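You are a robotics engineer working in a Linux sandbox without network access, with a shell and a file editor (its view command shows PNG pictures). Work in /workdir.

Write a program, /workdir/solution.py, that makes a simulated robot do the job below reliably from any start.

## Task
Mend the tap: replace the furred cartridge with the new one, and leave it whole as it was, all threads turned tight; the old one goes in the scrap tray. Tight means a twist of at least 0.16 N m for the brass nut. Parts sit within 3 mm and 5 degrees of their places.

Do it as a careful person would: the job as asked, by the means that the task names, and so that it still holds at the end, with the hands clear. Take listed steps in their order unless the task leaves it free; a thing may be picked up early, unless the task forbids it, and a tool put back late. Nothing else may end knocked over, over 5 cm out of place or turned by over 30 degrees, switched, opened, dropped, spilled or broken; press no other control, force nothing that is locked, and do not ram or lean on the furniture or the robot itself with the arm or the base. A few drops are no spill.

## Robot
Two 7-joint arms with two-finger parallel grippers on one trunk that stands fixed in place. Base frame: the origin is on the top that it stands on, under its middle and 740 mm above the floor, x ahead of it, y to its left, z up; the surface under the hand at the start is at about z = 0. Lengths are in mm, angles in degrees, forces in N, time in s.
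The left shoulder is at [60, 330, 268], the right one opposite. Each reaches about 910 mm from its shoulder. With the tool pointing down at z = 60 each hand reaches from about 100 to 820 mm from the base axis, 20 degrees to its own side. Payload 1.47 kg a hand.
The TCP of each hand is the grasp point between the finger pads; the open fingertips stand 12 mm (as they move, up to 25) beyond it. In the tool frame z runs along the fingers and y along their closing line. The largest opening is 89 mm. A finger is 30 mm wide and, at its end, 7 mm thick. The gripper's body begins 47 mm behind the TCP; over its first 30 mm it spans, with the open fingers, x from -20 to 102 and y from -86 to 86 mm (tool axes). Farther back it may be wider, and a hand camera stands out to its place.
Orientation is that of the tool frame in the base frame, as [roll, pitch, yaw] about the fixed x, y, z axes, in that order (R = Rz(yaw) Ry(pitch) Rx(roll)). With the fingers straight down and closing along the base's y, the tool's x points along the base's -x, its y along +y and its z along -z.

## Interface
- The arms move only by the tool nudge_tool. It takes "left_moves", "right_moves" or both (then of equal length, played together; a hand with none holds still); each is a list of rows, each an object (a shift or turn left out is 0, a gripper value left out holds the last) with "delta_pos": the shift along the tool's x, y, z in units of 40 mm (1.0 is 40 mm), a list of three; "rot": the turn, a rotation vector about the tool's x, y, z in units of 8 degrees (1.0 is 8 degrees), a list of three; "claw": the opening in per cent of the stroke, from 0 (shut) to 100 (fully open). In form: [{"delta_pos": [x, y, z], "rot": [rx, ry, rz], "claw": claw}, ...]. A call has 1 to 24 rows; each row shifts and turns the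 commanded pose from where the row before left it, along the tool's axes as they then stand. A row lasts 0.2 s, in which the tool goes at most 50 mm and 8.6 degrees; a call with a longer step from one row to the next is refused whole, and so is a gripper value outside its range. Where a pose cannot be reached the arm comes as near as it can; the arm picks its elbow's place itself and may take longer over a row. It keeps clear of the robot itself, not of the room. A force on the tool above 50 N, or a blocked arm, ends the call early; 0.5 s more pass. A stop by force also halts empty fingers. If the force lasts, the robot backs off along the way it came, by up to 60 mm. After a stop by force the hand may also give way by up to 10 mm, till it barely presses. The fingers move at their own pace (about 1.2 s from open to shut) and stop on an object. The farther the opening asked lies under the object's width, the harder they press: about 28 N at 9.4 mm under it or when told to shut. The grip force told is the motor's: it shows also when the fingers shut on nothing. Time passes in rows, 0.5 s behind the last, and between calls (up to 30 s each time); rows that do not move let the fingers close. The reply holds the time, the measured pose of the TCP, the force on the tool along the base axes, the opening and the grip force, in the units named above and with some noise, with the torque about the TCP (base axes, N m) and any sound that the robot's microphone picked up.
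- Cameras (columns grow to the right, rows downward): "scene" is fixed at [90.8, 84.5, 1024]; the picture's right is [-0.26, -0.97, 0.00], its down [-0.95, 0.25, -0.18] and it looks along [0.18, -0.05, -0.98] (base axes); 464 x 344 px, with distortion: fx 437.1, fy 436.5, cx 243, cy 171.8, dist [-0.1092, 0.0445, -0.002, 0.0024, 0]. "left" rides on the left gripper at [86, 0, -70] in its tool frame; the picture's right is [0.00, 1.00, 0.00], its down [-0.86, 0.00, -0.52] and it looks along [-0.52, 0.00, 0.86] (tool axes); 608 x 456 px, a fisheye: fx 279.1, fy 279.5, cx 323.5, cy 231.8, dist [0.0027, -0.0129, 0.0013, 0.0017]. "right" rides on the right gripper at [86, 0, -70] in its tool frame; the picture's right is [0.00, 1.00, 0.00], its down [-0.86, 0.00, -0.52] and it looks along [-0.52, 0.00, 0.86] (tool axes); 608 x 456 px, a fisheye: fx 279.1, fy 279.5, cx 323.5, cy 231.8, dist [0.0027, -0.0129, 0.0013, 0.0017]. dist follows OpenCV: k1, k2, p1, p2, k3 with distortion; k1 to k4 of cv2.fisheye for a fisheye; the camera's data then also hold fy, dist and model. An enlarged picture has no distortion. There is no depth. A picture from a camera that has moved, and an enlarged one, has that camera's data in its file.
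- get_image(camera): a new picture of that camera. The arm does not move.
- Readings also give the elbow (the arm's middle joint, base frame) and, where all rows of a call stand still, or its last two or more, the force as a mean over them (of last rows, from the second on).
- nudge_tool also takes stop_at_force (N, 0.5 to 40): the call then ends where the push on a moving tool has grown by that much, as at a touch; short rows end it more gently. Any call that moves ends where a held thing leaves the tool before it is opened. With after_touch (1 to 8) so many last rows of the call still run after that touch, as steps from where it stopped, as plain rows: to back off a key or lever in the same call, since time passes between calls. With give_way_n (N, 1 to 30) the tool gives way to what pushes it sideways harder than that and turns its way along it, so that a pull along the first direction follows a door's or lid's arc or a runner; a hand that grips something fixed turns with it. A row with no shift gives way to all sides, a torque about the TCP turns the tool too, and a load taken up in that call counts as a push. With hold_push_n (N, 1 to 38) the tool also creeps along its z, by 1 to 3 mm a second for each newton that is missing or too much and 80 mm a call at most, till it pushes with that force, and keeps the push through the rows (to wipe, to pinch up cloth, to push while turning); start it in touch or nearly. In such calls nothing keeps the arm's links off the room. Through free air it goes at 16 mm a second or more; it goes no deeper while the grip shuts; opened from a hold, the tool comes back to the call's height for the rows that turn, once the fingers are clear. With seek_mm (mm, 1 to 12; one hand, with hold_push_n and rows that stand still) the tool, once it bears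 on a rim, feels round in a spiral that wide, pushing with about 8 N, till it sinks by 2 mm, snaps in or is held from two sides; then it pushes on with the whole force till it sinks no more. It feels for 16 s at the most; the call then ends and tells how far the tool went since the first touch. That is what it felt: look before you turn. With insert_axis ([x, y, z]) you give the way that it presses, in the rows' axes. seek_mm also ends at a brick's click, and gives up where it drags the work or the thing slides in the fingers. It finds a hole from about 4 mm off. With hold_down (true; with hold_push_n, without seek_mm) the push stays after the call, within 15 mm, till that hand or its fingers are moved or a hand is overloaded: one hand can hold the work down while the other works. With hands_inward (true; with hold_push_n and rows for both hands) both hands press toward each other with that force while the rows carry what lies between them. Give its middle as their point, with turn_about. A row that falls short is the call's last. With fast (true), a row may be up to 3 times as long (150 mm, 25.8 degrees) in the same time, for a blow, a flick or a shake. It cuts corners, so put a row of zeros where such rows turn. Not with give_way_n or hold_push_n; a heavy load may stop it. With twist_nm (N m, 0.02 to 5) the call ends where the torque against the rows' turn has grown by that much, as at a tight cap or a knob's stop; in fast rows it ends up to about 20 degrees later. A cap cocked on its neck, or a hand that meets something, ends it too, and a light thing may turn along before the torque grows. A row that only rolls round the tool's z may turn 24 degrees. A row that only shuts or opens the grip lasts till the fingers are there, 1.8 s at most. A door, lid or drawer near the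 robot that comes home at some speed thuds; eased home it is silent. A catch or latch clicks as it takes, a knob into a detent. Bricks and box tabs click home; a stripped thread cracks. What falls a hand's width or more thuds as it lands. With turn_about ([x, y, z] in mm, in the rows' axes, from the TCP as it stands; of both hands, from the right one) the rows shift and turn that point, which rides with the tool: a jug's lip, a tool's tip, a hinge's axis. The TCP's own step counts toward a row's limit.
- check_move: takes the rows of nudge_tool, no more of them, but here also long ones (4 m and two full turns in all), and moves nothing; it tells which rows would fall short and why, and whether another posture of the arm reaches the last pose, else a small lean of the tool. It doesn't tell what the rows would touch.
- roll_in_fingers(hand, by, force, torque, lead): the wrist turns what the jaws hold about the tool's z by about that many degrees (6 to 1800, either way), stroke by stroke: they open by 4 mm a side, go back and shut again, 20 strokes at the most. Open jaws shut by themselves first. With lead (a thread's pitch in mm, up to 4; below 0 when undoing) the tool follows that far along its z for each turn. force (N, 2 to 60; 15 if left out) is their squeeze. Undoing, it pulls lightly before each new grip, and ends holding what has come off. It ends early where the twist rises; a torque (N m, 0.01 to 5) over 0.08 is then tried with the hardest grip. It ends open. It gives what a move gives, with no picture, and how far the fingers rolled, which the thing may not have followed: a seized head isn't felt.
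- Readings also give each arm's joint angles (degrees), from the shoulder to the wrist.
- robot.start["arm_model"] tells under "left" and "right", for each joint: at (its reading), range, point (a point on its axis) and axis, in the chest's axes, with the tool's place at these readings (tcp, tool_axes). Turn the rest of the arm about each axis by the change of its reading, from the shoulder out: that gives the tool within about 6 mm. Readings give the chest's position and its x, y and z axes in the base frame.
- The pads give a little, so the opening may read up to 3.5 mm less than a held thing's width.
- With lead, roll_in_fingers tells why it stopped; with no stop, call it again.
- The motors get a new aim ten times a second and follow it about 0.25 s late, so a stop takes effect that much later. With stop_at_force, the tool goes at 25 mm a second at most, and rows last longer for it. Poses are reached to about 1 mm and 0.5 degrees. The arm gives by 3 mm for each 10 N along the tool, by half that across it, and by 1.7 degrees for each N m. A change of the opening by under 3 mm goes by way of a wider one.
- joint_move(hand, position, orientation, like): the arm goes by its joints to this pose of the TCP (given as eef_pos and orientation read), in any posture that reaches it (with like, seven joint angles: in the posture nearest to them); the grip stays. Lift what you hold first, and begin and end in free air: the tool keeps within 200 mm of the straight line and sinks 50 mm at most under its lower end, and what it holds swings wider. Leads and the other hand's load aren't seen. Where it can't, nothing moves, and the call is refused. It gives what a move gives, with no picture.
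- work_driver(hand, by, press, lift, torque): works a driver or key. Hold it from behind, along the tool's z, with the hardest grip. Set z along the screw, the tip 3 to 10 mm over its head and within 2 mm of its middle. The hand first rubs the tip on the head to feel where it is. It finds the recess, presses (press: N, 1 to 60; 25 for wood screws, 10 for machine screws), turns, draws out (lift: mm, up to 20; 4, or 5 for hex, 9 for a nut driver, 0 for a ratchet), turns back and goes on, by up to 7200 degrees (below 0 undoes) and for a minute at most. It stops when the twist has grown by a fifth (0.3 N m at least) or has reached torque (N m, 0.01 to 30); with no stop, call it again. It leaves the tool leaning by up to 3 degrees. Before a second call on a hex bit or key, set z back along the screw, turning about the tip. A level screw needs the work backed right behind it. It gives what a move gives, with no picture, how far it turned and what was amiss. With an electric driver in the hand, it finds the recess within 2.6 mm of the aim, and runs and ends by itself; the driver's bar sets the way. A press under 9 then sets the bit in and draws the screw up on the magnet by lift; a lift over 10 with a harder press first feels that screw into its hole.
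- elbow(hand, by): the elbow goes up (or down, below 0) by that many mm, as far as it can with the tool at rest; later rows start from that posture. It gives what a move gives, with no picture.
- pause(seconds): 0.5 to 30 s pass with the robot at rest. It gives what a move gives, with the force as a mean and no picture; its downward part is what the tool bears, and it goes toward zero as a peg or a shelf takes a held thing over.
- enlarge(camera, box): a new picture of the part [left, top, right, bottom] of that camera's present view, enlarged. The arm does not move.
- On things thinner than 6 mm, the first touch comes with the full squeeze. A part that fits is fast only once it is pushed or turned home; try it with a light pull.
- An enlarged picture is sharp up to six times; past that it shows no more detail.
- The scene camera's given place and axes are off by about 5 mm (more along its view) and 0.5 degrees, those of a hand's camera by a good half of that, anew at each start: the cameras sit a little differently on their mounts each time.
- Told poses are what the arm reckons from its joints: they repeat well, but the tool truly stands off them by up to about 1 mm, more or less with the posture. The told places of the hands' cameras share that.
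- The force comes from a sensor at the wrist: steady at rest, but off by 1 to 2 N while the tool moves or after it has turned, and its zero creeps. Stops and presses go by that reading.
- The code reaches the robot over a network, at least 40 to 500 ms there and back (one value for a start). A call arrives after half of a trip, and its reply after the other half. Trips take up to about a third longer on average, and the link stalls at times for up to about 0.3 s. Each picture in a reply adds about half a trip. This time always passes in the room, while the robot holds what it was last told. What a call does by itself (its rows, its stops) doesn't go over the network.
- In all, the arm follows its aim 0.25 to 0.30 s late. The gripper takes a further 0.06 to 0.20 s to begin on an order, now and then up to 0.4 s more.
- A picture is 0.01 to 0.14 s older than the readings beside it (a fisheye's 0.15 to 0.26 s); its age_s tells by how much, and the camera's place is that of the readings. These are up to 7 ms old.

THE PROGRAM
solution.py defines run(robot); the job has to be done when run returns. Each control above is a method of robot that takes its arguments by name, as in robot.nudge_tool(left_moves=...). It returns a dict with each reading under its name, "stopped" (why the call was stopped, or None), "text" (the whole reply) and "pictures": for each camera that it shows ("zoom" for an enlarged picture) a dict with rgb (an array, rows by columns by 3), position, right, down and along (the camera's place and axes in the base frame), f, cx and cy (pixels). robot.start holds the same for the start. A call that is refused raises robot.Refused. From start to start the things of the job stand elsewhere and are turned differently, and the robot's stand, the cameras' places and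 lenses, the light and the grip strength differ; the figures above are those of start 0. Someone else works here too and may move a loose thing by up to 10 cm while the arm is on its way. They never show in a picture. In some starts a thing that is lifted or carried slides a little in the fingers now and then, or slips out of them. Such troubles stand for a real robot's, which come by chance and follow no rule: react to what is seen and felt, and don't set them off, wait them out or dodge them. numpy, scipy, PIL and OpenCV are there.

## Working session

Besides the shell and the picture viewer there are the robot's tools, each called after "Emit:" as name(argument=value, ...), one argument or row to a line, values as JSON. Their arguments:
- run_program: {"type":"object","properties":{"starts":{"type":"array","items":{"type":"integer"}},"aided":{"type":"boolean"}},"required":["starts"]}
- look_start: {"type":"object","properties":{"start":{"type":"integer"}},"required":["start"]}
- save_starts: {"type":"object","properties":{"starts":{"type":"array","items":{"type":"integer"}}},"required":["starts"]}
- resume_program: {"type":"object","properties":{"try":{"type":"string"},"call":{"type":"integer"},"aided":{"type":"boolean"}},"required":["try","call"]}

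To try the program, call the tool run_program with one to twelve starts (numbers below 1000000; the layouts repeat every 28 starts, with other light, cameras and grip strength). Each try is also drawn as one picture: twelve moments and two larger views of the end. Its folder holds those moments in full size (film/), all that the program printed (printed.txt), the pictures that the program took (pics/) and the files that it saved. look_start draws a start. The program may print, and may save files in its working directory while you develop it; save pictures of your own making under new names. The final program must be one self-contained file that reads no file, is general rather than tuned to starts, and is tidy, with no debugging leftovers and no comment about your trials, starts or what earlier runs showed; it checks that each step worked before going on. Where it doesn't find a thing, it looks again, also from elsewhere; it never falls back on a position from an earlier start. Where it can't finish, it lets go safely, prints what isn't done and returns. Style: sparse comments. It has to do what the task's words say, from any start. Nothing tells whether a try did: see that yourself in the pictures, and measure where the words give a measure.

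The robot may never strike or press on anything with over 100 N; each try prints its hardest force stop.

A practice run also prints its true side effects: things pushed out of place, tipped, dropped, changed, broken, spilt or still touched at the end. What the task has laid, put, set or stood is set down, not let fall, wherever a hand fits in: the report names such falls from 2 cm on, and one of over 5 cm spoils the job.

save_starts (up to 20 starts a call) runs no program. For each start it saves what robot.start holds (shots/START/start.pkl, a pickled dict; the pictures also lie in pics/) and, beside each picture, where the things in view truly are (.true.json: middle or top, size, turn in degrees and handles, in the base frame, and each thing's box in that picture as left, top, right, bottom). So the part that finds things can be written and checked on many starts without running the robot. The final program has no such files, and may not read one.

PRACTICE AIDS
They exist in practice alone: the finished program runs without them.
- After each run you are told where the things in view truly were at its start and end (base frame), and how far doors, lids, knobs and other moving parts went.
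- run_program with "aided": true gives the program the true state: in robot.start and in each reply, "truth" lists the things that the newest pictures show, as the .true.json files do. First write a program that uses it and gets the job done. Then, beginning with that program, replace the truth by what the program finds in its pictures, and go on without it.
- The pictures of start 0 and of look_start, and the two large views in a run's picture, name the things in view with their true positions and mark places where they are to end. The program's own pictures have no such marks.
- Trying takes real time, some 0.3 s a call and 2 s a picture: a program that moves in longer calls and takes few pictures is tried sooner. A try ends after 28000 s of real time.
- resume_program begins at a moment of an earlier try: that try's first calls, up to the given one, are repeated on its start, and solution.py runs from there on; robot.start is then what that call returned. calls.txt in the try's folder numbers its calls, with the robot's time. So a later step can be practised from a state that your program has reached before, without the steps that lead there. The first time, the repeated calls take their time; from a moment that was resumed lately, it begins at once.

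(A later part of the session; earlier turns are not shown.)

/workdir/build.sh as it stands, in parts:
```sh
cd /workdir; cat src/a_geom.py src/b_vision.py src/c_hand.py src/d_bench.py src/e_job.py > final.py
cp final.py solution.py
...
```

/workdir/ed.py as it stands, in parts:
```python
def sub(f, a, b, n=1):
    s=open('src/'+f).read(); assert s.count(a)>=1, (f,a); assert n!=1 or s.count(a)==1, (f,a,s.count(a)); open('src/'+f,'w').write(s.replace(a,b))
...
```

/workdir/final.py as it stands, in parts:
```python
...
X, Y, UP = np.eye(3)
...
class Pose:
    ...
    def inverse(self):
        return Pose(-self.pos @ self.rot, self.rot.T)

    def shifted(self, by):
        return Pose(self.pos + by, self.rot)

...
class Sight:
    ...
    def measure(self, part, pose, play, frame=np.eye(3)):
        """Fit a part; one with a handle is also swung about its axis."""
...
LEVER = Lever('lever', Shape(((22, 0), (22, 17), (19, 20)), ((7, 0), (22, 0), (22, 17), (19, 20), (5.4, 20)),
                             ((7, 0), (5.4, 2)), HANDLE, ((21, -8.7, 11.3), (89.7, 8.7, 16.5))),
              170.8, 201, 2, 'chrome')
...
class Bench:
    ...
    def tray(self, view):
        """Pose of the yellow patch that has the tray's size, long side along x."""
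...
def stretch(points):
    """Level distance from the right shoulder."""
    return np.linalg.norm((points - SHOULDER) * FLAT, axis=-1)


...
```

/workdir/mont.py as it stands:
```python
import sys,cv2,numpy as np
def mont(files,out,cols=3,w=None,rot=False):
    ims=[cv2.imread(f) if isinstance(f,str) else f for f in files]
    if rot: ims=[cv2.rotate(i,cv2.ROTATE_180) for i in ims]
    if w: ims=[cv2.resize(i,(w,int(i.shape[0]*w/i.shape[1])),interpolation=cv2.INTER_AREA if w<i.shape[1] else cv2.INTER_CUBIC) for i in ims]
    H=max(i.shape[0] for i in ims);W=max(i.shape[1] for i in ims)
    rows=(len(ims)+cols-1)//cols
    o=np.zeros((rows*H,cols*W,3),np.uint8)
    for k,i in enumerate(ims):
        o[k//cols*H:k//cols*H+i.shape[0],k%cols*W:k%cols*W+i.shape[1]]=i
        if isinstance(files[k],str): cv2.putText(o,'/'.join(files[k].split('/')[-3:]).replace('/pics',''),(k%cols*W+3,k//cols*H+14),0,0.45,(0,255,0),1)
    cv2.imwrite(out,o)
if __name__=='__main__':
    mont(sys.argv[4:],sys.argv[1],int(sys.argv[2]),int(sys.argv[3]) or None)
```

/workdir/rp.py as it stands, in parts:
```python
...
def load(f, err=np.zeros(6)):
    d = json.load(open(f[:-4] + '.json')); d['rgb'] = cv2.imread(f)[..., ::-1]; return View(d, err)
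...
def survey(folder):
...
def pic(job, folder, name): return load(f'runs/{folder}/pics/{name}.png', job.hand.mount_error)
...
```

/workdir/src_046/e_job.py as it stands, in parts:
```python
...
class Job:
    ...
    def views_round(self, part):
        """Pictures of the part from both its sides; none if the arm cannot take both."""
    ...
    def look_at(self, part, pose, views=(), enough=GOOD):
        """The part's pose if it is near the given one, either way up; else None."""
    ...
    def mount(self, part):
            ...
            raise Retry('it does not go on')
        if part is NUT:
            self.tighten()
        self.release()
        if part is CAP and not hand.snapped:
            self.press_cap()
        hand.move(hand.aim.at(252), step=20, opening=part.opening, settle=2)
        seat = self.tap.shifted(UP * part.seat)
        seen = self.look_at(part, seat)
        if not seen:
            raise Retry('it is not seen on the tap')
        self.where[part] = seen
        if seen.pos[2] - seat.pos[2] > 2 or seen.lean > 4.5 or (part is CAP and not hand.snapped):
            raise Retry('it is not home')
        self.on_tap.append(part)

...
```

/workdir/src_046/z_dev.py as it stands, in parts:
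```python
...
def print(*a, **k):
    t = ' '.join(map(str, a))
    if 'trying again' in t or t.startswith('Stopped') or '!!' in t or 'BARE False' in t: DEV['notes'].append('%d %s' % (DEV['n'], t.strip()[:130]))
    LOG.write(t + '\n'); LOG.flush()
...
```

Emit:
run_program(
  starts=[23,42,43,45,46,47,48,49,51,53,54,55],
  aided=false,
)

```text
start 23: the program ran to its end; ended at 991 s after 411 calls; force stops 0; side effects: none; picture: runs/046_start23/film.png
truly, at the start (base frame, mm): mixer tap middle [358.0, 229.0, 72.0], turned -129.0 degrees; new cartridge middle [151.0, -73.0, 17.0], turned -82.0 degrees; chrome shroud middle [328.0, 192.0, 146.0], turned -129.0 degrees; tap lever middle [350.0, 219.0, 181.0], turned -129.0 degrees; lever cap middle [328.0, 192.0, 198.0], turned -129.0 degrees; scrap tray top [362.0, -49.0, 12.0], turned 120.0 degrees; scrap tray middle [362.0, -49.0, 22.0], turned 120.0 degrees; mixer tap leaflet middle [612.0, 162.0, 133.0], turned -89.0 degrees; blue work board middle [341.0, 130.0, 4.0], turned -88.0 degrees
truly, at the end (base frame, mm): mixer tap middle [358.0, 229.0, 72.0], turned -129.0 degrees; chrome shroud middle [328.0, 192.0, 146.0], turned -130.0 degrees; tap lever middle [349.0, 219.0, 181.0], turned -128.0 degrees; lever cap middle [328.0, 192.0, 198.0], turned -141.0 degrees; furred cartridge middle [362.0, -48.0, 54.0], turned -66.0 degrees; scrap tray top [362.0, -49.0, 12.0], turned 120.0 degrees; blue work board middle [341.0, 130.0, 4.0], turned -88.0 degrees; mixer tap leaflet middle [612.0, 162.0, 133.0], turned -89.0 degrees; scrap tray middle [362.0, -49.0, 22.0], turned 120.0 degrees
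stand the new cartridge up: it slipped out of the fingers; trying again
take off the lever: it slipped out of the fingers; trying again
take off the lever: the fingers did not close on it; trying again
fit the lever: it is not seen on the tap; trying again

start 42: the program ran to its end; ended at 618 s after 291 calls; force stops 0; side effects: none; picture: runs/046_start42/film.png
truly, at the start (base frame, mm): mixer tap middle [280.0, 228.0, 72.0], turned -72.0 degrees; new cartridge middle [325.0, 30.0, 50.0], turned 33.0 degrees; chrome shroud middle [294.0, 183.0, 146.0], turned -72.0 degrees; tap lever middle [284.0, 216.0, 181.0], turned -72.0 degrees; lever cap middle [294.0, 183.0, 198.0], turned -72.0 degrees; scrap tray top [339.0, -53.0, 12.0], turned -90.0 degrees; blue work board middle [304.0, 167.0, 4.0], turned -90.0 degrees
truly, at the end (base frame, mm): mixer tap middle [279.0, 228.0, 72.0], turned -72.0 degrees; new cartridge middle [294.0, 183.0, 159.0], turned -129.0 degrees; chrome shroud middle [294.0, 183.0, 146.0], turned -72.0 degrees; tap lever middle [283.0, 215.0, 181.0], turned -72.0 degrees; lever cap middle [294.0, 183.0, 198.0], turned -59.0 degrees; furred cartridge middle [340.0, -54.0, 54.0], turned -90.0 degrees; scrap tray top [339.0, -53.0, 12.0], turned -90.0 degrees; blue work board middle [304.0, 167.0, 4.0], turned -90.0 degrees; mixer tap leaflet middle [560.0, 66.0, 133.0], turned -88.0 degrees; scrap tray middle [339.0, -53.0, 22.0], turned -90.0 degrees
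fit the nut: it slipped out of the fingers; trying again

start 43: the program ran to its end; ended at 660 s after 301 calls; force stops 0; side effects: none; picture: runs/046_start43/film.png
truly, at the start (base frame, mm): mixer tap middle [281.0, 231.0, 72.0], turned -59.0 degrees; new cartridge middle [98.0, -43.0, 17.0], turned -86.0 degrees; chrome shroud middle [305.0, 190.0, 146.0], turned -59.0 degrees; tap lever middle [288.0, 220.0, 181.0], turned -59.0 degrees; lever cap middle [305.0, 190.0, 198.0], turned -59.0 degrees; scrap tray top [330.0, -40.0, 12.0], turned -90.0 degrees
truly, at the end (base frame, mm): mixer tap middle [281.0, 232.0, 72.0], turned -59.0 degrees; new cartridge middle [306.0, 191.0, 159.0], turned -137.0 degrees; chrome shroud middle [306.0, 191.0, 146.0], turned -60.0 degrees; tap lever middle [289.0, 220.0, 181.0], turned -60.0 degrees; lever cap middle [305.0, 191.0, 198.0], turned -61.0 degrees; furred cartridge middle [333.0, -38.0, 54.0], turned -91.0 degrees; scrap tray top [330.0, -40.0, 12.0], turned -90.0 degrees; blue work board middle [295.0, 180.0, 4.0], turned -90.0 degrees; mixer tap leaflet middle [564.0, 175.0, 133.0], turned -89.0 degrees; scrap tray middle [330.0, -40.0, 22.0], turned -90.0 degrees

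start 45: the program ran to its end; ended at 553 s after 241 calls; force stops 0; side effects: none; picture: runs/046_start45/film.png
truly, at the start (base frame, mm): mixer tap middle [352.0, 212.0, 72.0], turned -70.0 degrees; new cartridge middle [162.0, 2.0, 42.0], turned 14.0 degrees; chrome shroud middle [368.0, 168.0, 146.0], turned -70.0 degrees; tap lever middle [357.0, 200.0, 181.0], turned -70.0 degrees; lever cap middle [368.0, 168.0, 198.0], turned -70.0 degrees; scrap tray top [382.0, -72.0, 12.0], turned -91.0 degrees; scrap tray middle [382.0, -72.0, 22.0], turned -91.0 degrees; mixer tap leaflet middle [615.0, 130.0, 133.0], turned -90.0 degrees; blue work board middle [351.0, 149.0, 4.0], turned -91.0 degrees
truly, at the end (base frame, mm): mixer tap middle [353.0, 212.0, 72.0], turned -70.0 degrees; new cartridge middle [369.0, 168.0, 159.0], turned 123.0 degrees; chrome shroud middle [369.0, 167.0, 146.0], turned -66.0 degrees; tap lever middle [357.0, 200.0, 181.0], turned -70.0 degrees; lever cap middle [369.0, 167.0, 198.0], turned -70.0 degrees; furred cartridge middle [385.0, -70.0, 54.0], turned -84.0 degrees; scrap tray top [382.0, -72.0, 12.0], turned -91.0 degrees; blue work board middle [352.0, 149.0, 4.0], turned -91.0 degrees; mixer tap leaflet middle [615.0, 130.0, 133.0], turned -90.0 degrees; scrap tray middle [382.0, -72.0, 22.0], turned -91.0 degrees

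start 46: the program ran to its end; ended at 606 s after 258 calls; force stops 0; side effects: none; picture: runs/046_start46/film.png
truly, at the start (base frame, mm): mixer tap middle [317.0, 203.0, 72.0], turned -92.0 degrees; new cartridge middle [442.0, 260.0, 50.0], turned 44.0 degrees; chrome shroud middle [315.0, 155.0, 146.0], turned -92.0 degrees; tap lever middle [316.0, 190.0, 181.0], turned -92.0 degrees; lever cap middle [315.0, 155.0, 198.0], turned -92.0 degrees; scrap tray top [381.0, -23.0, 12.0], turned -91.0 degrees; scrap tray middle [381.0, -23.0, 22.0], turned -91.0 degrees; mixer tap leaflet middle [613.0, 160.0, 133.0], turned -91.0 degrees; blue work board middle [349.0, 197.0, 4.0], turned -91.0 degrees
truly, at the end (base frame, mm): mixer tap middle [317.0, 203.0, 72.0], turned -92.0 degrees; new cartridge middle [316.0, 156.0, 159.0], turned 133.0 degrees; chrome shroud middle [316.0, 156.0, 146.0], turned -109.0 degrees; tap lever middle [318.0, 190.0, 181.0], turned -92.0 degrees; lever cap middle [316.0, 156.0, 198.0], turned -93.0 degrees; furred cartridge middle [383.0, -21.0, 54.0], turned -91.0 degrees; scrap tray top [382.0, -23.0, 12.0], turned -91.0 degrees; blue work board middle [349.0, 197.0, 4.0], turned -91.0 degrees; scrap tray middle [382.0, -23.0, 22.0], turned -91.0 degrees; mixer tap leaflet middle [613.0, 160.0, 133.0], turned -91.0 degrees

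start 47: the program ran to its end; ended at 667 s after 283 calls; force stops 0; side effects: none; picture: runs/046_start47/film.png
truly, at the start (base frame, mm): mixer tap middle [365.0, 198.0, 72.0], turned -79.0 degrees; new cartridge middle [147.0, 35.0, 42.0], turned -73.0 degrees; chrome shroud middle [374.0, 152.0, 146.0], turned -79.0 degrees; tap lever middle [368.0, 185.0, 181.0], turned -79.0 degrees; lever cap middle [374.0, 152.0, 198.0], turned -79.0 degrees; scrap tray top [346.0, -39.0, 12.0], turned 60.0 degrees; scrap tray middle [346.0, -39.0, 22.0], turned 60.0 degrees; blue work board middle [359.0, 168.0, 4.0], turned -88.0 degrees; mixer tap leaflet middle [617.0, 242.0, 133.0], turned -89.0 degrees
truly, at the end (base frame, mm): mixer tap middle [364.0, 198.0, 72.0], turned -79.0 degrees; new cartridge middle [373.0, 152.0, 159.0], turned 30.0 degrees; chrome shroud middle [373.0, 152.0, 146.0], turned -79.0 degrees; tap lever middle [367.0, 185.0, 181.0], turned -79.0 degrees; lever cap middle [374.0, 151.0, 198.0], turned -79.0 degrees; furred cartridge middle [346.0, -38.0, 54.0], turned -120.0 degrees; scrap tray top [346.0, -39.0, 12.0], turned 60.0 degrees; blue work board middle [359.0, 168.0, 4.0], turned -88.0 degrees; mixer tap leaflet middle [617.0, 242.0, 133.0], turned -89.0 degrees; scrap tray middle [346.0, -39.0, 22.0], turned 60.0 degrees
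fit the nut: the fingers met something; trying again

start 48: the program ran to its end; ended at 590 s after 280 calls; force stops 0; side effects: none; picture: runs/046_start48/film.png
truly, at the start (base frame, mm): mixer tap middle [366.0, 100.0, 72.0], turned -92.0 degrees; new cartridge middle [168.0, -140.0, 42.0], turned -87.0 degrees; chrome shroud middle [364.0, 52.0, 146.0], turned -92.0 degrees; tap lever middle [365.0, 86.0, 181.0], turned -92.0 degrees; lever cap middle [364.0, 52.0, 198.0], turned -92.0 degrees; scrap tray top [311.0, -205.0, 12.0], turned 137.0 degrees; scrap tray middle [311.0, -205.0, 22.0], turned 137.0 degrees; blue work board middle [350.0, 27.0, 4.0], turned -90.0 degrees; mixer tap leaflet middle [610.0, 31.0, 133.0], turned -91.0 degrees
truly, at the end (base frame, mm): mixer tap middle [366.0, 100.0, 72.0], turned -92.0 degrees; new cartridge middle [364.0, 52.0, 159.0], turned 8.0 degrees; chrome shroud middle [364.0, 53.0, 146.0], turned -93.0 degrees; tap lever middle [365.0, 86.0, 181.0], turned -92.0 degrees; lever cap middle [364.0, 52.0, 198.0], turned -94.0 degrees; furred cartridge middle [310.0, -206.0, 54.0], turned -81.0 degrees; scrap tray top [311.0, -205.0, 12.0], turned 137.0 degrees; blue work board middle [350.0, 27.0, 4.0], turned -90.0 degrees; mixer tap leaflet middle [610.0, 31.0, 133.0], turned -91.0 degrees; scrap tray middle [311.0, -205.0, 22.0], turned 137.0 degrees
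take off the nut: it slipped out of the fingers; trying again

start 49: the program ran to its end; ended at 528 s after 252 calls; force stops 0; side effects: none; picture: runs/046_start49/film.png
truly, at the start (base frame, mm): mixer tap middle [308.0, 173.0, 72.0], turned -79.0 degrees; new cartridge middle [258.0, -33.0, 50.0], turned 160.0 degrees; chrome shroud middle [316.0, 127.0, 146.0], turned -79.0 degrees; tap lever middle [310.0, 160.0, 181.0], turned -79.0 degrees; lever cap middle [316.0, 127.0, 198.0], turned -79.0 degrees; scrap tray top [218.0, -139.0, 12.0], turned -73.0 degrees; mixer tap leaflet middle [561.0, 92.0, 133.0], turned -88.0 degrees; blue work board middle [286.0, 101.0, 4.0], turned -90.0 degrees; scrap tray middle [218.0, -139.0, 22.0], turned -73.0 degrees
truly, at the end (base frame, mm): mixer tap middle [308.0, 174.0, 72.0], turned -79.0 degrees; new cartridge middle [317.0, 128.0, 159.0], turned -176.0 degrees; chrome shroud middle [318.0, 128.0, 146.0], turned -54.0 degrees; tap lever middle [312.0, 161.0, 181.0], turned -80.0 degrees; lever cap middle [317.0, 127.0, 198.0], turned -80.0 degrees; furred cartridge middle [220.0, -138.0, 54.0], turned 107.0 degrees; scrap tray top [219.0, -139.0, 12.0], turned -73.0 degrees; blue work board middle [287.0, 101.0, 4.0], turned -90.0 degrees; mixer tap leaflet middle [561.0, 92.0, 133.0], turned -88.0 degrees; scrap tray middle [219.0, -139.0, 22.0], turned -73.0 degrees

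start 51: the program ran to its end; ended at 1109 s after 480 calls; force stops 0; side effects: none; picture: runs/046_start51/film.png
truly, at the start (base frame, mm): mixer tap middle [358.0, 229.0, 72.0], turned -129.0 degrees; new cartridge middle [151.0, -73.0, 17.0], turned -82.0 degrees; chrome shroud middle [328.0, 192.0, 146.0], turned -129.0 degrees; tap lever middle [350.0, 219.0, 181.0], turned -129.0 degrees; lever cap middle [328.0, 192.0, 198.0], turned -129.0 degrees; scrap tray top [362.0, -49.0, 12.0], turned 120.0 degrees; mixer tap leaflet middle [612.0, 162.0, 133.0], turned -89.0 degrees; scrap tray middle [362.0, -49.0, 22.0], turned 120.0 degrees; blue work board middle [341.0, 130.0, 4.0], turned -88.0 degrees
truly, at the end (base frame, mm): mixer tap middle [358.0, 230.0, 72.0], turned -129.0 degrees; new cartridge middle [328.0, 193.0, 159.0], turned -162.0 degrees; chrome shroud middle [328.0, 194.0, 146.0], turned 163.0 degrees; tap lever middle [350.0, 220.0, 181.0], turned -128.0 degrees; lever cap middle [328.0, 193.0, 198.0], turned -116.0 degrees; furred cartridge middle [365.0, -71.0, 54.0], turned 134.0 degrees; scrap tray top [367.0, -71.0, 12.0], turned 108.0 degrees; blue work board middle [341.0, 130.0, 4.0], turned -88.0 degrees; mixer tap leaflet middle [612.0, 162.0, 133.0], turned -89.0 degrees; scrap tray middle [367.0, -71.0, 22.0], turned 108.0 degrees
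take off the lever: it slipped out of the fingers; trying again
take off the lever: the fingers did not close on it; trying again
take off the lever: it slipped out of the fingers; trying again
put the furred cartridge in the tray: it slipped out of the fingers; trying again
put the furred cartridge in the tray: something lies under it; trying again
put the furred cartridge in the tray: the hand did not get there; trying again

start 53: the program ran to its end; ended at 559 s after 242 calls; force stops 0; side effects: none; picture: runs/046_start53/film.png
truly, at the start (base frame, mm): mixer tap middle [381.0, 229.0, 72.0], turned -91.0 degrees; new cartridge middle [242.0, 190.0, 50.0], turned 31.0 degrees; chrome shroud middle [380.0, 182.0, 146.0], turned -91.0 degrees; tap lever middle [381.0, 216.0, 181.0], turned -91.0 degrees; lever cap middle [380.0, 182.0, 198.0], turned -91.0 degrees; scrap tray top [242.0, 6.0, 12.0], turned 29.0 degrees; mixer tap leaflet middle [611.0, 254.0, 133.0], turned -91.0 degrees; blue work board middle [343.0, 232.0, 4.0], turned -89.0 degrees; scrap tray middle [242.0, 6.0, 22.0], turned 29.0 degrees
truly, at the end (base frame, mm): mixer tap middle [381.0, 229.0, 72.0], turned -91.0 degrees; new cartridge middle [380.0, 182.0, 159.0], turned -180.0 degrees; chrome shroud middle [380.0, 182.0, 146.0], turned -76.0 degrees; tap lever middle [381.0, 217.0, 181.0], turned -90.0 degrees; lever cap middle [380.0, 182.0, 198.0], turned -91.0 degrees; furred cartridge middle [244.0, 5.0, 54.0], turned -152.0 degrees; scrap tray top [243.0, 6.0, 12.0], turned 29.0 degrees; blue work board middle [343.0, 232.0, 4.0], turned -89.0 degrees; mixer tap leaflet middle [611.0, 254.0, 133.0], turned -91.0 degrees; scrap tray middle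 [243.0, 6.0, 22.0], turned 29.0 degrees

start 54: the program ran to its end; ended at 614 s after 272 calls; force stops 0; side effects: none; picture: runs/046_start54/film.png
truly, at the start (base frame, mm): mixer tap middle [265.0, 168.0, 72.0], turned -95.0 degrees; new cartridge middle [132.0, 3.0, 42.0], turned 141.0 degrees; chrome shroud middle [260.0, 121.0, 146.0], turned -95.0 degrees; tap lever middle [263.0, 155.0, 181.0], turned -95.0 degrees; lever cap middle [260.0, 121.0, 198.0], turned -95.0 degrees; scrap tray top [311.0, -87.0, 12.0], turned 88.0 degrees; mixer tap leaflet middle [562.0, 196.0, 133.0], turned -89.0 degrees; scrap tray middle [311.0, -87.0, 22.0], turned 88.0 degrees; blue work board middle [289.0, 117.0, 4.0], turned -84.0 degrees
truly, at the end (base frame, mm): mixer tap middle [264.0, 168.0, 72.0], turned -95.0 degrees; new cartridge middle [260.0, 121.0, 159.0], turned -136.0 degrees; chrome shroud middle [260.0, 121.0, 146.0], turned -89.0 degrees; tap lever middle [264.0, 155.0, 181.0], turned -95.0 degrees; lever cap middle [260.0, 121.0, 198.0], turned -71.0 degrees; furred cartridge middle [309.0, -88.0, 54.0], turned -92.0 degrees; scrap tray top [311.0, -87.0, 12.0], turned 88.0 degrees; blue work board middle [289.0, 117.0, 4.0], turned -84.0 degrees; scrap tray middle [311.0, -87.0, 22.0], turned 88.0 degrees; mixer tap leaflet middle [562.0, 196.0, 133.0], turned -89.0 degrees
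take off the lever: it slipped out of the fingers; trying again

start 55: the program ran to its end; ended at 736 s after 304 calls; force stops 0; side effects: none; picture: runs/046_start55/film.png
truly, at the start (base frame, mm): mixer tap middle [329.0, 23.0, 72.0], turned -86.0 degrees; new cartridge middle [169.0, -167.0, 17.0], turned -93.0 degrees; chrome shroud middle [332.0, -24.0, 146.0], turned -86.0 degrees; tap lever middle [330.0, 10.0, 181.0], turned -86.0 degrees; lever cap middle [332.0, -24.0, 198.0], turned -86.0 degrees; scrap tray top [342.0, -238.0, 12.0], turned 24.0 degrees; scrap tray middle [342.0, -238.0, 22.0], turned 24.0 degrees; mixer tap leaflet middle [614.0, 130.0, 133.0], turned -91.0 degrees; blue work board middle [360.0, -16.0, 4.0], turned -90.0 degrees
truly, at the end (base frame, mm): mixer tap middle [330.0, 24.0, 72.0], turned -86.0 degrees; new cartridge middle [333.0, -24.0, 159.0], turned -143.0 degrees; chrome shroud middle [333.0, -23.0, 146.0], turned -91.0 degrees; tap lever middle [330.0, 10.0, 181.0], turned -86.0 degrees; lever cap middle [333.0, -24.0, 198.0], turned -86.0 degrees; furred cartridge middle [342.0, -236.0, 54.0], turned -157.0 degrees; scrap tray top [342.0, -238.0, 12.0], turned 24.0 degrees; blue work board middle [360.0, -16.0, 4.0], turned -90.0 degrees; scrap tray middle [342.0, -238.0, 22.0], turned 24.0 degrees; mixer tap leaflet middle [614.0, 130.0, 133.0], turned -91.0 degrees
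fit the nut: the fingers did not close on it; trying again
```

```bash
cd /workdir; cp solution.py solution_046.py; ls runs/046_start51/pics/*.png | sed 's/.*\///; s/.png//' | tr '\n' ' '; echo; ls runs/046_start23/pics/*.png | sed 's/.*\///; s/.png//' | tail -32 | tr '\n' ' '
```

```text
000_left 000_right 000_scene 003_right 006_right 008_right 009_zoom 012_zoom 014_zoom 017_zoom 020_zoom 023_zoom 025_zoom 028_right 029_zoom 032_right 033_zoom 036_right 037_zoom 038_zoom 041_right 042_zoom 046_zoom 051_zoom 055_zoom 069_right 072_zoom 080_zoom 087_zoom 097_zoom 105_right 107_zoom 115_zoom 124_right 130_right 131_zoom 132_zoom 136_zoom 140_zoom 144_zoom 154_zoom 157_right 158_zoom 159_zoom 162_zoom 167_zoom 171_zoom 182_right 183_zoom 184_zoom 188_zoom 192_zoom 196_zoom 204_right 206_zoom 212_zoom 220_right 222_zoom 229_zoom 268_right 270_zoom 276_zoom 287_right 288_zoom 289_zoom 290_zoom 291_zoom 294_zoom 298_zoom 302_zoom 309_right 311_zoom 317_zoom 323_zoom 327_right 329_zoom 339_zoom 343_zoom 350_zoom 367_right 369_zoom 374_zoom 381_zoom 395_zoom 401_right 403_zoom 409_zoom 411_right 414_zoom 419_zoom 420_zoom 426_zoom 430_zoom 436_zoom 437_zoom 474_zoom 477_zoom 482_zoom 483_zoom 490_zoom 493_zoom 501_zoom 502_zoom 509_zoom 512_zoom 519_zoom 520_zoom 530_zoom 533_zoom 
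303_right 305_zoom 310_zoom 312_right 315_zoom 321_zoom 322_zoom 328_zoom 331_zoom 337_zoom 338_zoom 376_zoom 379_zoom 386_zoom 387_zoom 394_zoom 397_zoom 400_zoom 405_zoom 408_zoom 415_zoom 416_zoom 424_zoom 429_zoom 435_zoom 436_zoom 444_zoom 447_zoom 453_zoom 454_zoom 460_zoom 463_zoom 
```

View /workdir/runs/046_start51/film.png

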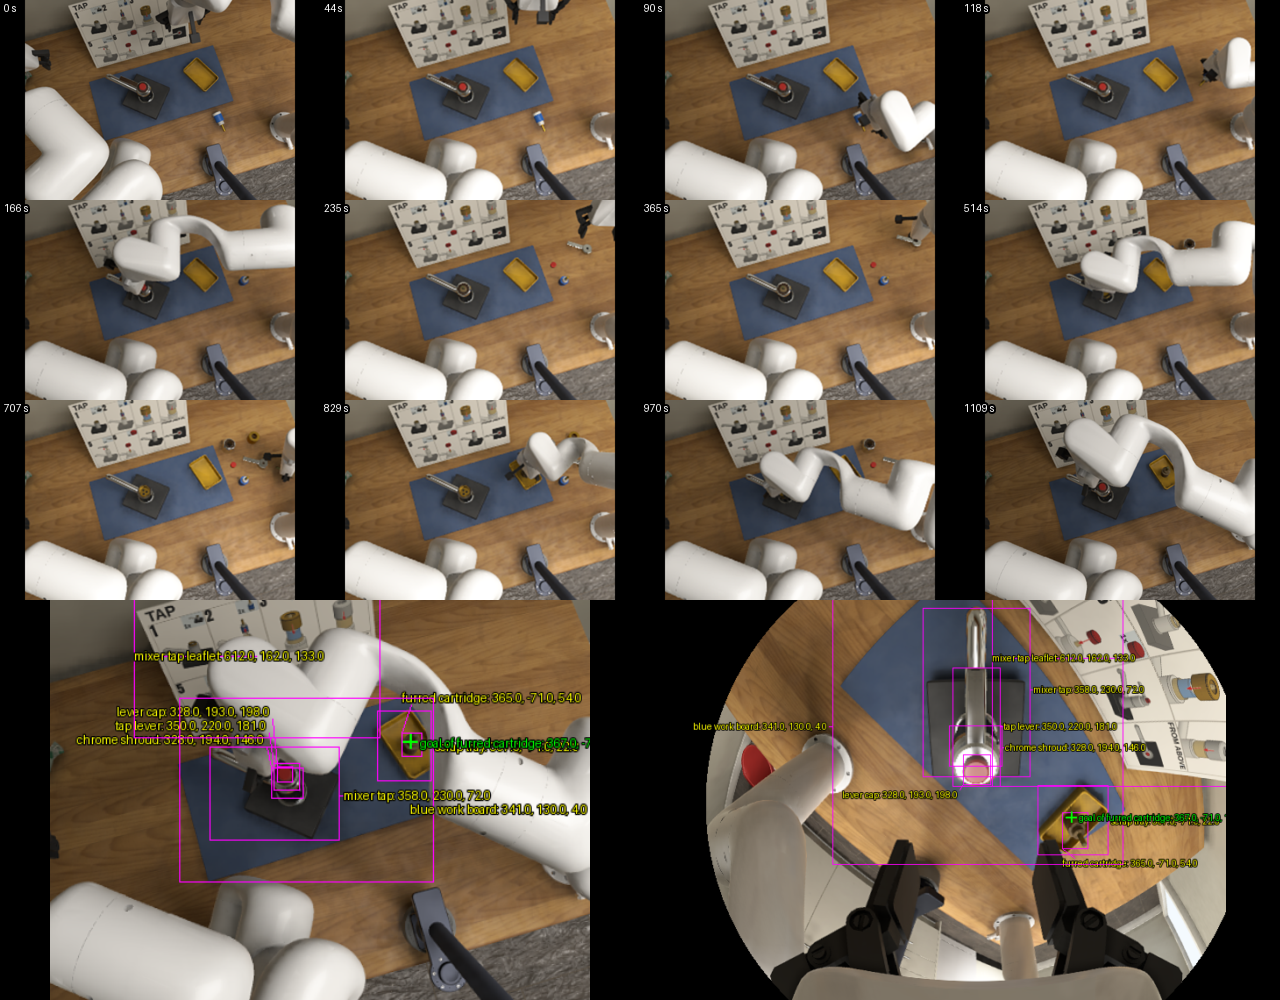

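```bash
cd /workdir && P=runs/046_start51/pics; python3 mont.py v/a.png 6 260 $(for n in 276_zoom 287_right 288_zoom 290_zoom 291_zoom 294_zoom 298_zoom 302_zoom 309_right 311_zoom 317_zoom 323_zoom 327_right 329_zoom 339_zoom 343_zoom 350_zoom 367_right 369_zoom 374_zoom 381_zoom 395_zoom 401_right 409_zoom; do echo $P/$n.png; done); P=runs/046_start23/pics; python3 mont.py v/b.png 4 380 $(for n in 405_zoom 408_zoom 415_zoom 416_zoom 424_zoom 429_zoom 435_zoom 444_zoom; do echo $P/$n.png; done)
```

```text
(no output)
```

View /workdir/v/a.png

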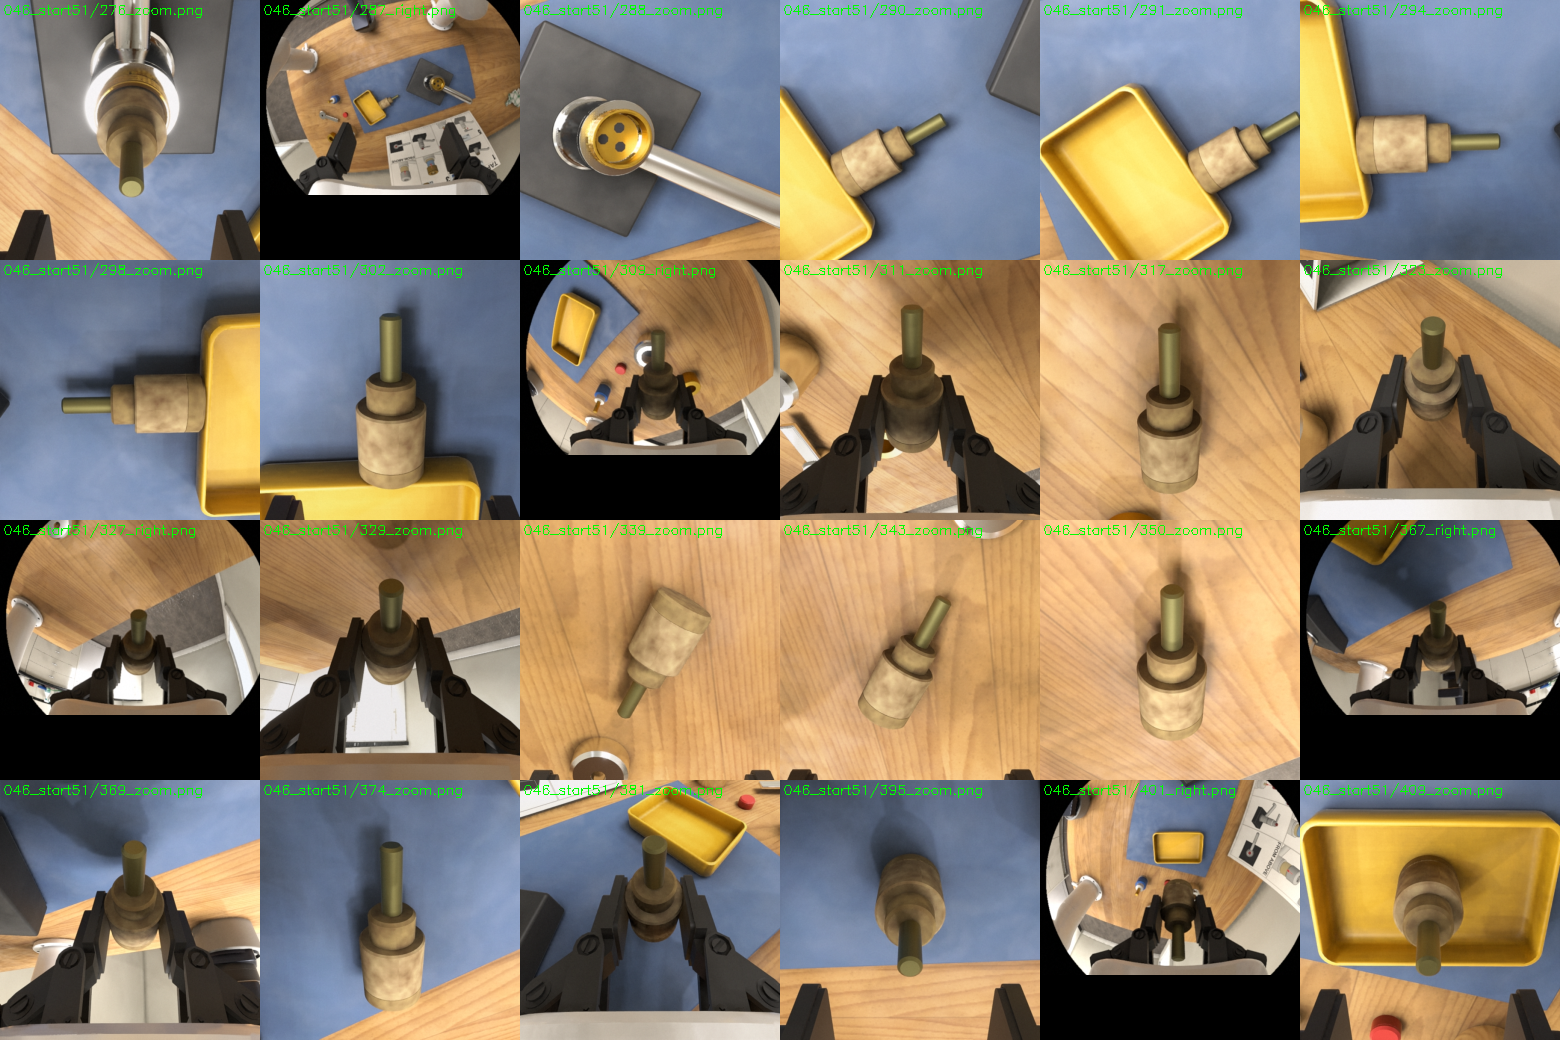

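View /workdir/v/b.png

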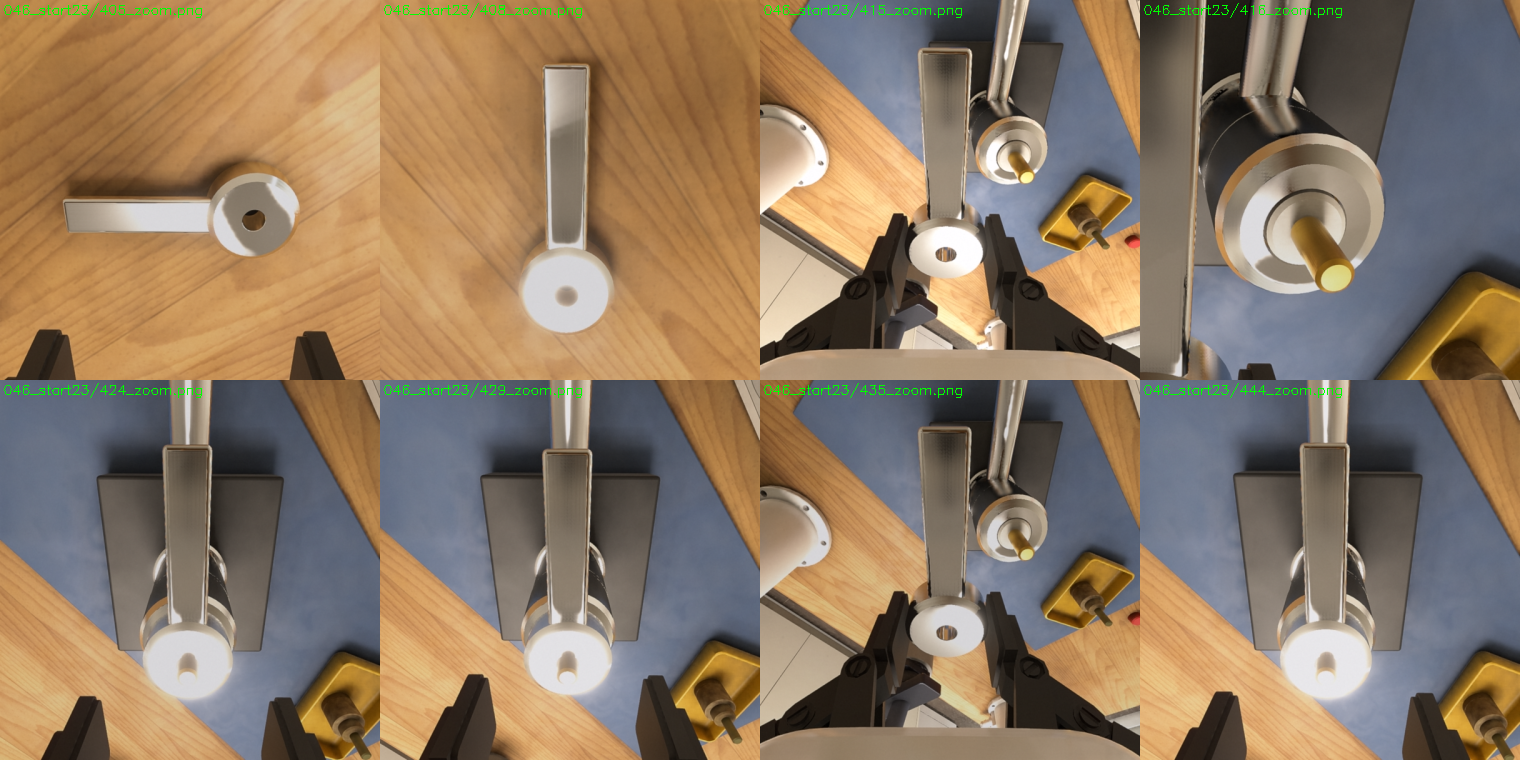

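```bash
cd /workdir && cat > t47.py <<'E'
from rp import *
np.set_printoptions(precision=1, suppress=True)
F='046_start23'; job = survey(F)
seat = job.tap.shifted(UP*LEVER.seat)
for n in ('424_zoom','429_zoom','444_zoom','463_zoom'):
    v = pic(job, F, n); print(n, [round(v.measure(LEVER, seat, (5,5,d,1.5,1.5,4)).match,2) for d in (.8,3)])
F='046_start51'; job = survey(F); print('edge', job.far_edge, job.tray.pos)
mount = Pose(np.array([86,0,-70.]), np.array([[0,1,0],[-.86,0,-.52],[-.52,0,.86]]).T)
for f in sorted(glob.glob(f'runs/{F}/pics/*.png')):
    n = int(os.path.basename(f)[:3])
    if 195 < n < 400:
        v = load(f); t = v.told @ mount.inverse(); print(os.path.basename(f), t.pos, 'z', t.rot[:,2].round(2), 'yaw %.0f' % t.yaw, 'wrist', t(-250*UP), 'stretch %.0f' % stretch(t.pos))
E
python3 t47.py; sed -n 275,345p runs/046_start51/calls.txt | tr '\n' ';'
```

```text
424_zoom [0.37, 0.37]
429_zoom [0.43, 0.45]
444_zoom [0.46, 0.46]
463_zoom [0.42, 0.42]
edge 720.0 [359.4 -50.    8. ]
196_zoom.png [ 424.4 -419.1  138.5] z [-0.  0. -1.] yaw 60 wrist [ 424.9 -419.7  389.7] stretch 375
204_right.png [ 439.2 -384.6   74. ] z [-0.  0. -1.] yaw 60 wrist [ 439.6 -385.   325.2] stretch 383
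206_zoom.png [ 342.5 -329.1   73.8] z [-0.  0. -1.] yaw 60 wrist [ 343.  -329.6  325. ] stretch 283
212_zoom.png [327.3 192.3 217.1] z [-0.  0. -1.] yaw 51 wrist [327.7 191.9 468.3] stretch 587
220_right.png [ 384.9 -147.5   90.8] z [-0. -0. -1.] yaw 52 wrist [ 385.7 -147.1  342.1] stretch 373
222_zoom.png [ 455.  -204.2   91. ] z [-0. -0. -1.] yaw 52 wrist [ 455.8 -203.8  342.2] stretch 415
229_zoom.png [327.2 192.9 208.4] z [-0. -0. -1.] yaw 51 wrist [327.7 192.9 459.6] stretch 587
268_right.png [ 400.9 -270.6   82.5] z [-0.  0. -1.] yaw 51 wrist [ 402.3 -271.3  333.7] stretch 346
270_zoom.png [ 466.3 -324.2   83.1] z [-0.  0. -1.] yaw 51 wrist [ 466.4 -325.   334.3] stretch 406
276_zoom.png [327.6 190.9 251.3] z [ 0.  0. -1.] yaw 51 wrist [327.2 190.3 502.6] stretch 586
287_right.png [330.1  60.7 400.6] z [-0.3  0.1 -0.9] yaw 165 wrist [414.2  38.7 636.3] stretch 475
288_zoom.png [330.   60.7 400.5] z [-0.3  0.1 -0.9] yaw 165 wrist [414.1  38.7 636.2] stretch 475
289_zoom.png [330.   60.7 400.5] z [-0.3  0.1 -0.9] yaw 165 wrist [414.1  38.7 636.2] stretch 475
290_zoom.png [330.   60.7 400.5] z [-0.3  0.1 -0.9] yaw 165 wrist [414.1  38.7 636.2] stretch 475
291_zoom.png [330.   60.7 400.5] z [-0.3  0.1 -0.9] yaw 165 wrist [414.1  38.7 636.2] stretch 475
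294_zoom.png [358.5  17.6 163.3] z [-0. -0. -1.] yaw -167 wrist [358.8  17.6 414.6] stretch 458
298_zoom.png [358.2  17.2 162.4] z [ 0.  0. -1.] yaw 14 wrist [357.9  16.4 413.6] stretch 458
302_zoom.png [358.9  17.  138. ] z [ 0.  0. -1.] yaw 105 wrist [358.8  15.6 389.3] stretch 458
309_right.png [ 472.8 -204.5  141.6] z [-0. -0. -1.] yaw 52 wrist [ 474.5 -203.6  392.9] stretch 431
311_zoom.png [ 551.  -267.4   77.2] z [-0.  0. -1.] yaw 51 wrist [ 551.9 -268.2  328.5] stretch 495
317_zoom.png [ 558.5 -258.1  142.4] z [-0.2 -0.3 -0.9] yaw 51 wrist [ 612.8 -189.9  378.1] stretch 504
323_zoom.png [ 555.5 -260.8   72.7] z [ 0.6  0.7 -0.3] yaw 51 wrist [ 407.7 -444.6  159.3] stretch 500
327_right.png [ 359.1 -477.9  138.3] z [-0.2 -0.3 -0.9] yaw 52 wrist [ 410.2 -412.6  375.5] stretch 334
329_zoom.png [ 281.6 -414.4   78.5] z [-0.2 -0.3 -0.9] yaw 52 wrist [ 335.9 -348.3  314.7] stretch 237
339_zoom.png [ 288.  -406.8  156.4] z [-0.  0. -1.] yaw -101 wrist [ 288.  -407.8  407.6] stretch 241
343_zoom.png [ 287.8 -406.9  156.6] z [-0.  0. -1.] yaw 79 wrist [ 288.3 -407.   407.9] stretch 240
350_zoom.png [ 315.  -371.4  140.9] z [-0.2 -0.3 -0.9] yaw 52 wrist [ 369.2 -305.1  377.1] stretch 258
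367_right.png [210.7 -55.4  80.8] z [-0.3  0.2 -0.9] yaw -30 wrist [285.9 -96.5 317. ] stretch 313
369_zoom.png [260.9  31.8  80.8] z [-0.3  0.2 -0.9] yaw -30 wrist [336.   -9.2 317. ] stretch 414
374_zoom.png [268.6  27.9 142.5] z [-0.3  0.2 -0.9] yaw -30 wrist [343.8 -15.8 378.2] stretch 414
381_zoom.png [264.6  32.3  80.9] z [ 0.8 -0.5 -0.3] yaw -29 wrist [ 60.3 150.1 167.7] stretch 416
395_zoom.png [275.4  26.2 140.4] z [ 0. -0. -1.] yaw -0 wrist [275.   26.3 391.7] stretch 416
275 680.7 s nudge_tool;276 682.3 s nudge_tool;277 686.3 s nudge_tool;278 686.5 s enlarge;279 688.9 s nudge_tool;280 689.8 s check_move;281 695.1 s nudge_tool;282 695.3 s get_image;283 698.3 s nudge_tool;284 698.5 s enlarge;285 701.2 s nudge_tool;286 704.1 s nudge_tool;287 705.5 s nudge_tool;288 707.0 s nudge_tool;289 710.5 s nudge_tool;290 710.8 s check_move;291 716.5 s nudge_tool;292 717.6 s nudge_tool;293 717.9 s enlarge;294 718.2 s check_move;295 723.9 s nudge_tool;296 725.7 s nudge_tool;297 725.9 s enlarge;298 734.6 s check_move;299 734.8 s check_move;300 735.1 s check_move;301 735.3 s check_move;302 735.6 s check_move;303 738.6 s nudge_tool;304 738.9 s enlarge;305 741.5 s nudge_tool;306 747.1 s nudge_tool;307 748.3 s nudge_tool;308 749.9 s nudge_tool;309 753.3 s check_move;310 753.5 s check_move;311 753.8 s check_move;312 754.0 s check_move;313 754.3 s check_move;314 754.5 s check_move;315 754.8 s check_move;316 755.0 s check_move;317 755.2 s check_move;318 755.5 s check_move;319 760.3 s nudge_tool;320 760.5 s get_image;321 763.2 s nudge_tool;322 763.5 s enlarge;323 765.7 s nudge_tool;324 768.5 s nudge_tool;325 769.9 s nudge_tool;326 771.9 s nudge_tool;327 772.1 s enlarge;328 774.4 s nudge_tool;329 780.0 s nudge_tool;330 781.0 s nudge_tool;331 782.6 s nudge_tool;332 786.6 s nudge_tool;333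 786.9 s enlarge;334 789.2 s nudge_tool;335 792.2 s nudge_tool;336 793.6 s nudge_tool;337 795.8 s nudge_tool;338 798.1 s nudge_tool;339 799.4 s nudge_tool;340 801.5 s nudge_tool;341 802.0 s check_move;342 802.2 s check_move;343 802.5 s check_move;344 802.7 s check_move;345 803.0 s check_move;
```

```bash
cd /workdir && cat > e16.py <<'E'
from ed import sub
sub('e_job.py', "        seen = self.look_at(part, seat)\n", "        seen = self.look_at(part, seat) or self.look_at(part, seat, self.views_round(part))\n")
E
python3 e16.py && cat > src/z_blind.py <<'E'
# dev: the first look after each mounting fails
_la, _mt = Job.look_at, Job.mount
def _mount(s, part):
    s.blind = True
    try: return _mt(s, part)
    finally: s.blind = False
def _look(s, part, pose, *a):
    r = _la(s, part, pose, *a)
    if getattr(s, 'blind', False):
        s.blind = False; print('   BLINDED'); return None
    return r
Job.look_at, Job.mount = _look, _mount
E
sh build.sh z_dev.py z_blind.py; rm -f log.txt
```

```text
1693 solution.py
```

Emit:
run_program(
  starts=[23,255],
  aided=true,
)

```text
start 23: the program ran to its end; ended at 928 s after 386 calls; force stops 0; side effects: none; picture: runs/047_start23/film.png
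truly, at the start (base frame, mm): mixer tap middle [358.0, 229.0, 72.0], turned -129.0 degrees; new cartridge middle [151.0, -73.0, 17.0], turned -82.0 degrees; chrome shroud middle [328.0, 192.0, 146.0], turned -129.0 degrees; tap lever middle [350.0, 219.0, 181.0], turned -129.0 degrees; lever cap middle [328.0, 192.0, 198.0], turned -129.0 degrees; scrap tray top [362.0, -49.0, 12.0], turned 120.0 degrees; scrap tray middle [362.0, -49.0, 22.0], turned 120.0 degrees; mixer tap leaflet middle [612.0, 162.0, 133.0], turned -89.0 degrees; blue work board middle [341.0, 130.0, 4.0], turned -88.0 degrees
truly, at the end (base frame, mm): mixer tap middle [357.0, 228.0, 72.0], turned -129.0 degrees; chrome shroud middle [328.0, 191.0, 146.0], turned -138.0 degrees; tap lever middle [349.0, 217.0, 181.0], turned -128.0 degrees; lever cap middle [328.0, 191.0, 198.0], turned -129.0 degrees; furred cartridge middle [361.0, -48.0, 54.0], turned -61.0 degrees; scrap tray top [362.0, -50.0, 12.0], turned 120.0 degrees; blue work board middle [340.0, 129.0, 4.0], turned -88.0 degrees; mixer tap leaflet middle [612.0, 162.0, 133.0], turned -89.0 degrees; scrap tray middle [362.0, -50.0, 22.0], turned 120.0 degrees
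310 !! moved tap lever [384.0, -312.0, 10.0] [319.0, -306.0, 10.0] 0
312 fit the lever: the fingers did not close on it; trying again
END 386 928.2 MB 232

start 255: the program ran to its end; ended at 662 s after 294 calls; force stops 0; side effects: none; picture: runs/047_start255/film.png
truly, at the start (base frame, mm): mixer tap middle [294.0, 254.0, 72.0], turned -71.0 degrees; new cartridge middle [197.0, -41.0, 50.0], turned 105.0 degrees; chrome shroud middle [309.0, 209.0, 146.0], turned -71.0 degrees; tap lever middle [298.0, 241.0, 181.0], turned -71.0 degrees; lever cap middle [309.0, 209.0, 198.0], turned -71.0 degrees; scrap tray top [329.0, 30.0, 12.0], turned -86.0 degrees; mixer tap leaflet middle [563.0, 272.0, 133.0], turned -90.0 degrees; blue work board middle [312.0, 194.0, 4.0], turned -92.0 degrees
truly, at the end (base frame, mm): mixer tap middle [294.0, 254.0, 72.0], turned -71.0 degrees; new cartridge middle [310.0, 209.0, 159.0], turned -132.0 degrees; chrome shroud middle [310.0, 209.0, 146.0], turned -71.0 degrees; tap lever middle [300.0, 241.0, 181.0], turned -72.0 degrees; lever cap middle [310.0, 209.0, 198.0], turned -71.0 degrees; furred cartridge middle [330.0, 30.0, 54.0], turned -86.0 degrees; scrap tray top [329.0, 30.0, 12.0], turned -86.0 degrees; blue work board middle [312.0, 195.0, 4.0], turned -92.0 degrees; mixer tap leaflet middle [563.0, 272.0, 133.0], turned -90.0 degrees; scrap tray middle [329.0, 30.0, 22.0], turned -86.0 degrees

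END 294 661.4 MB 232
```

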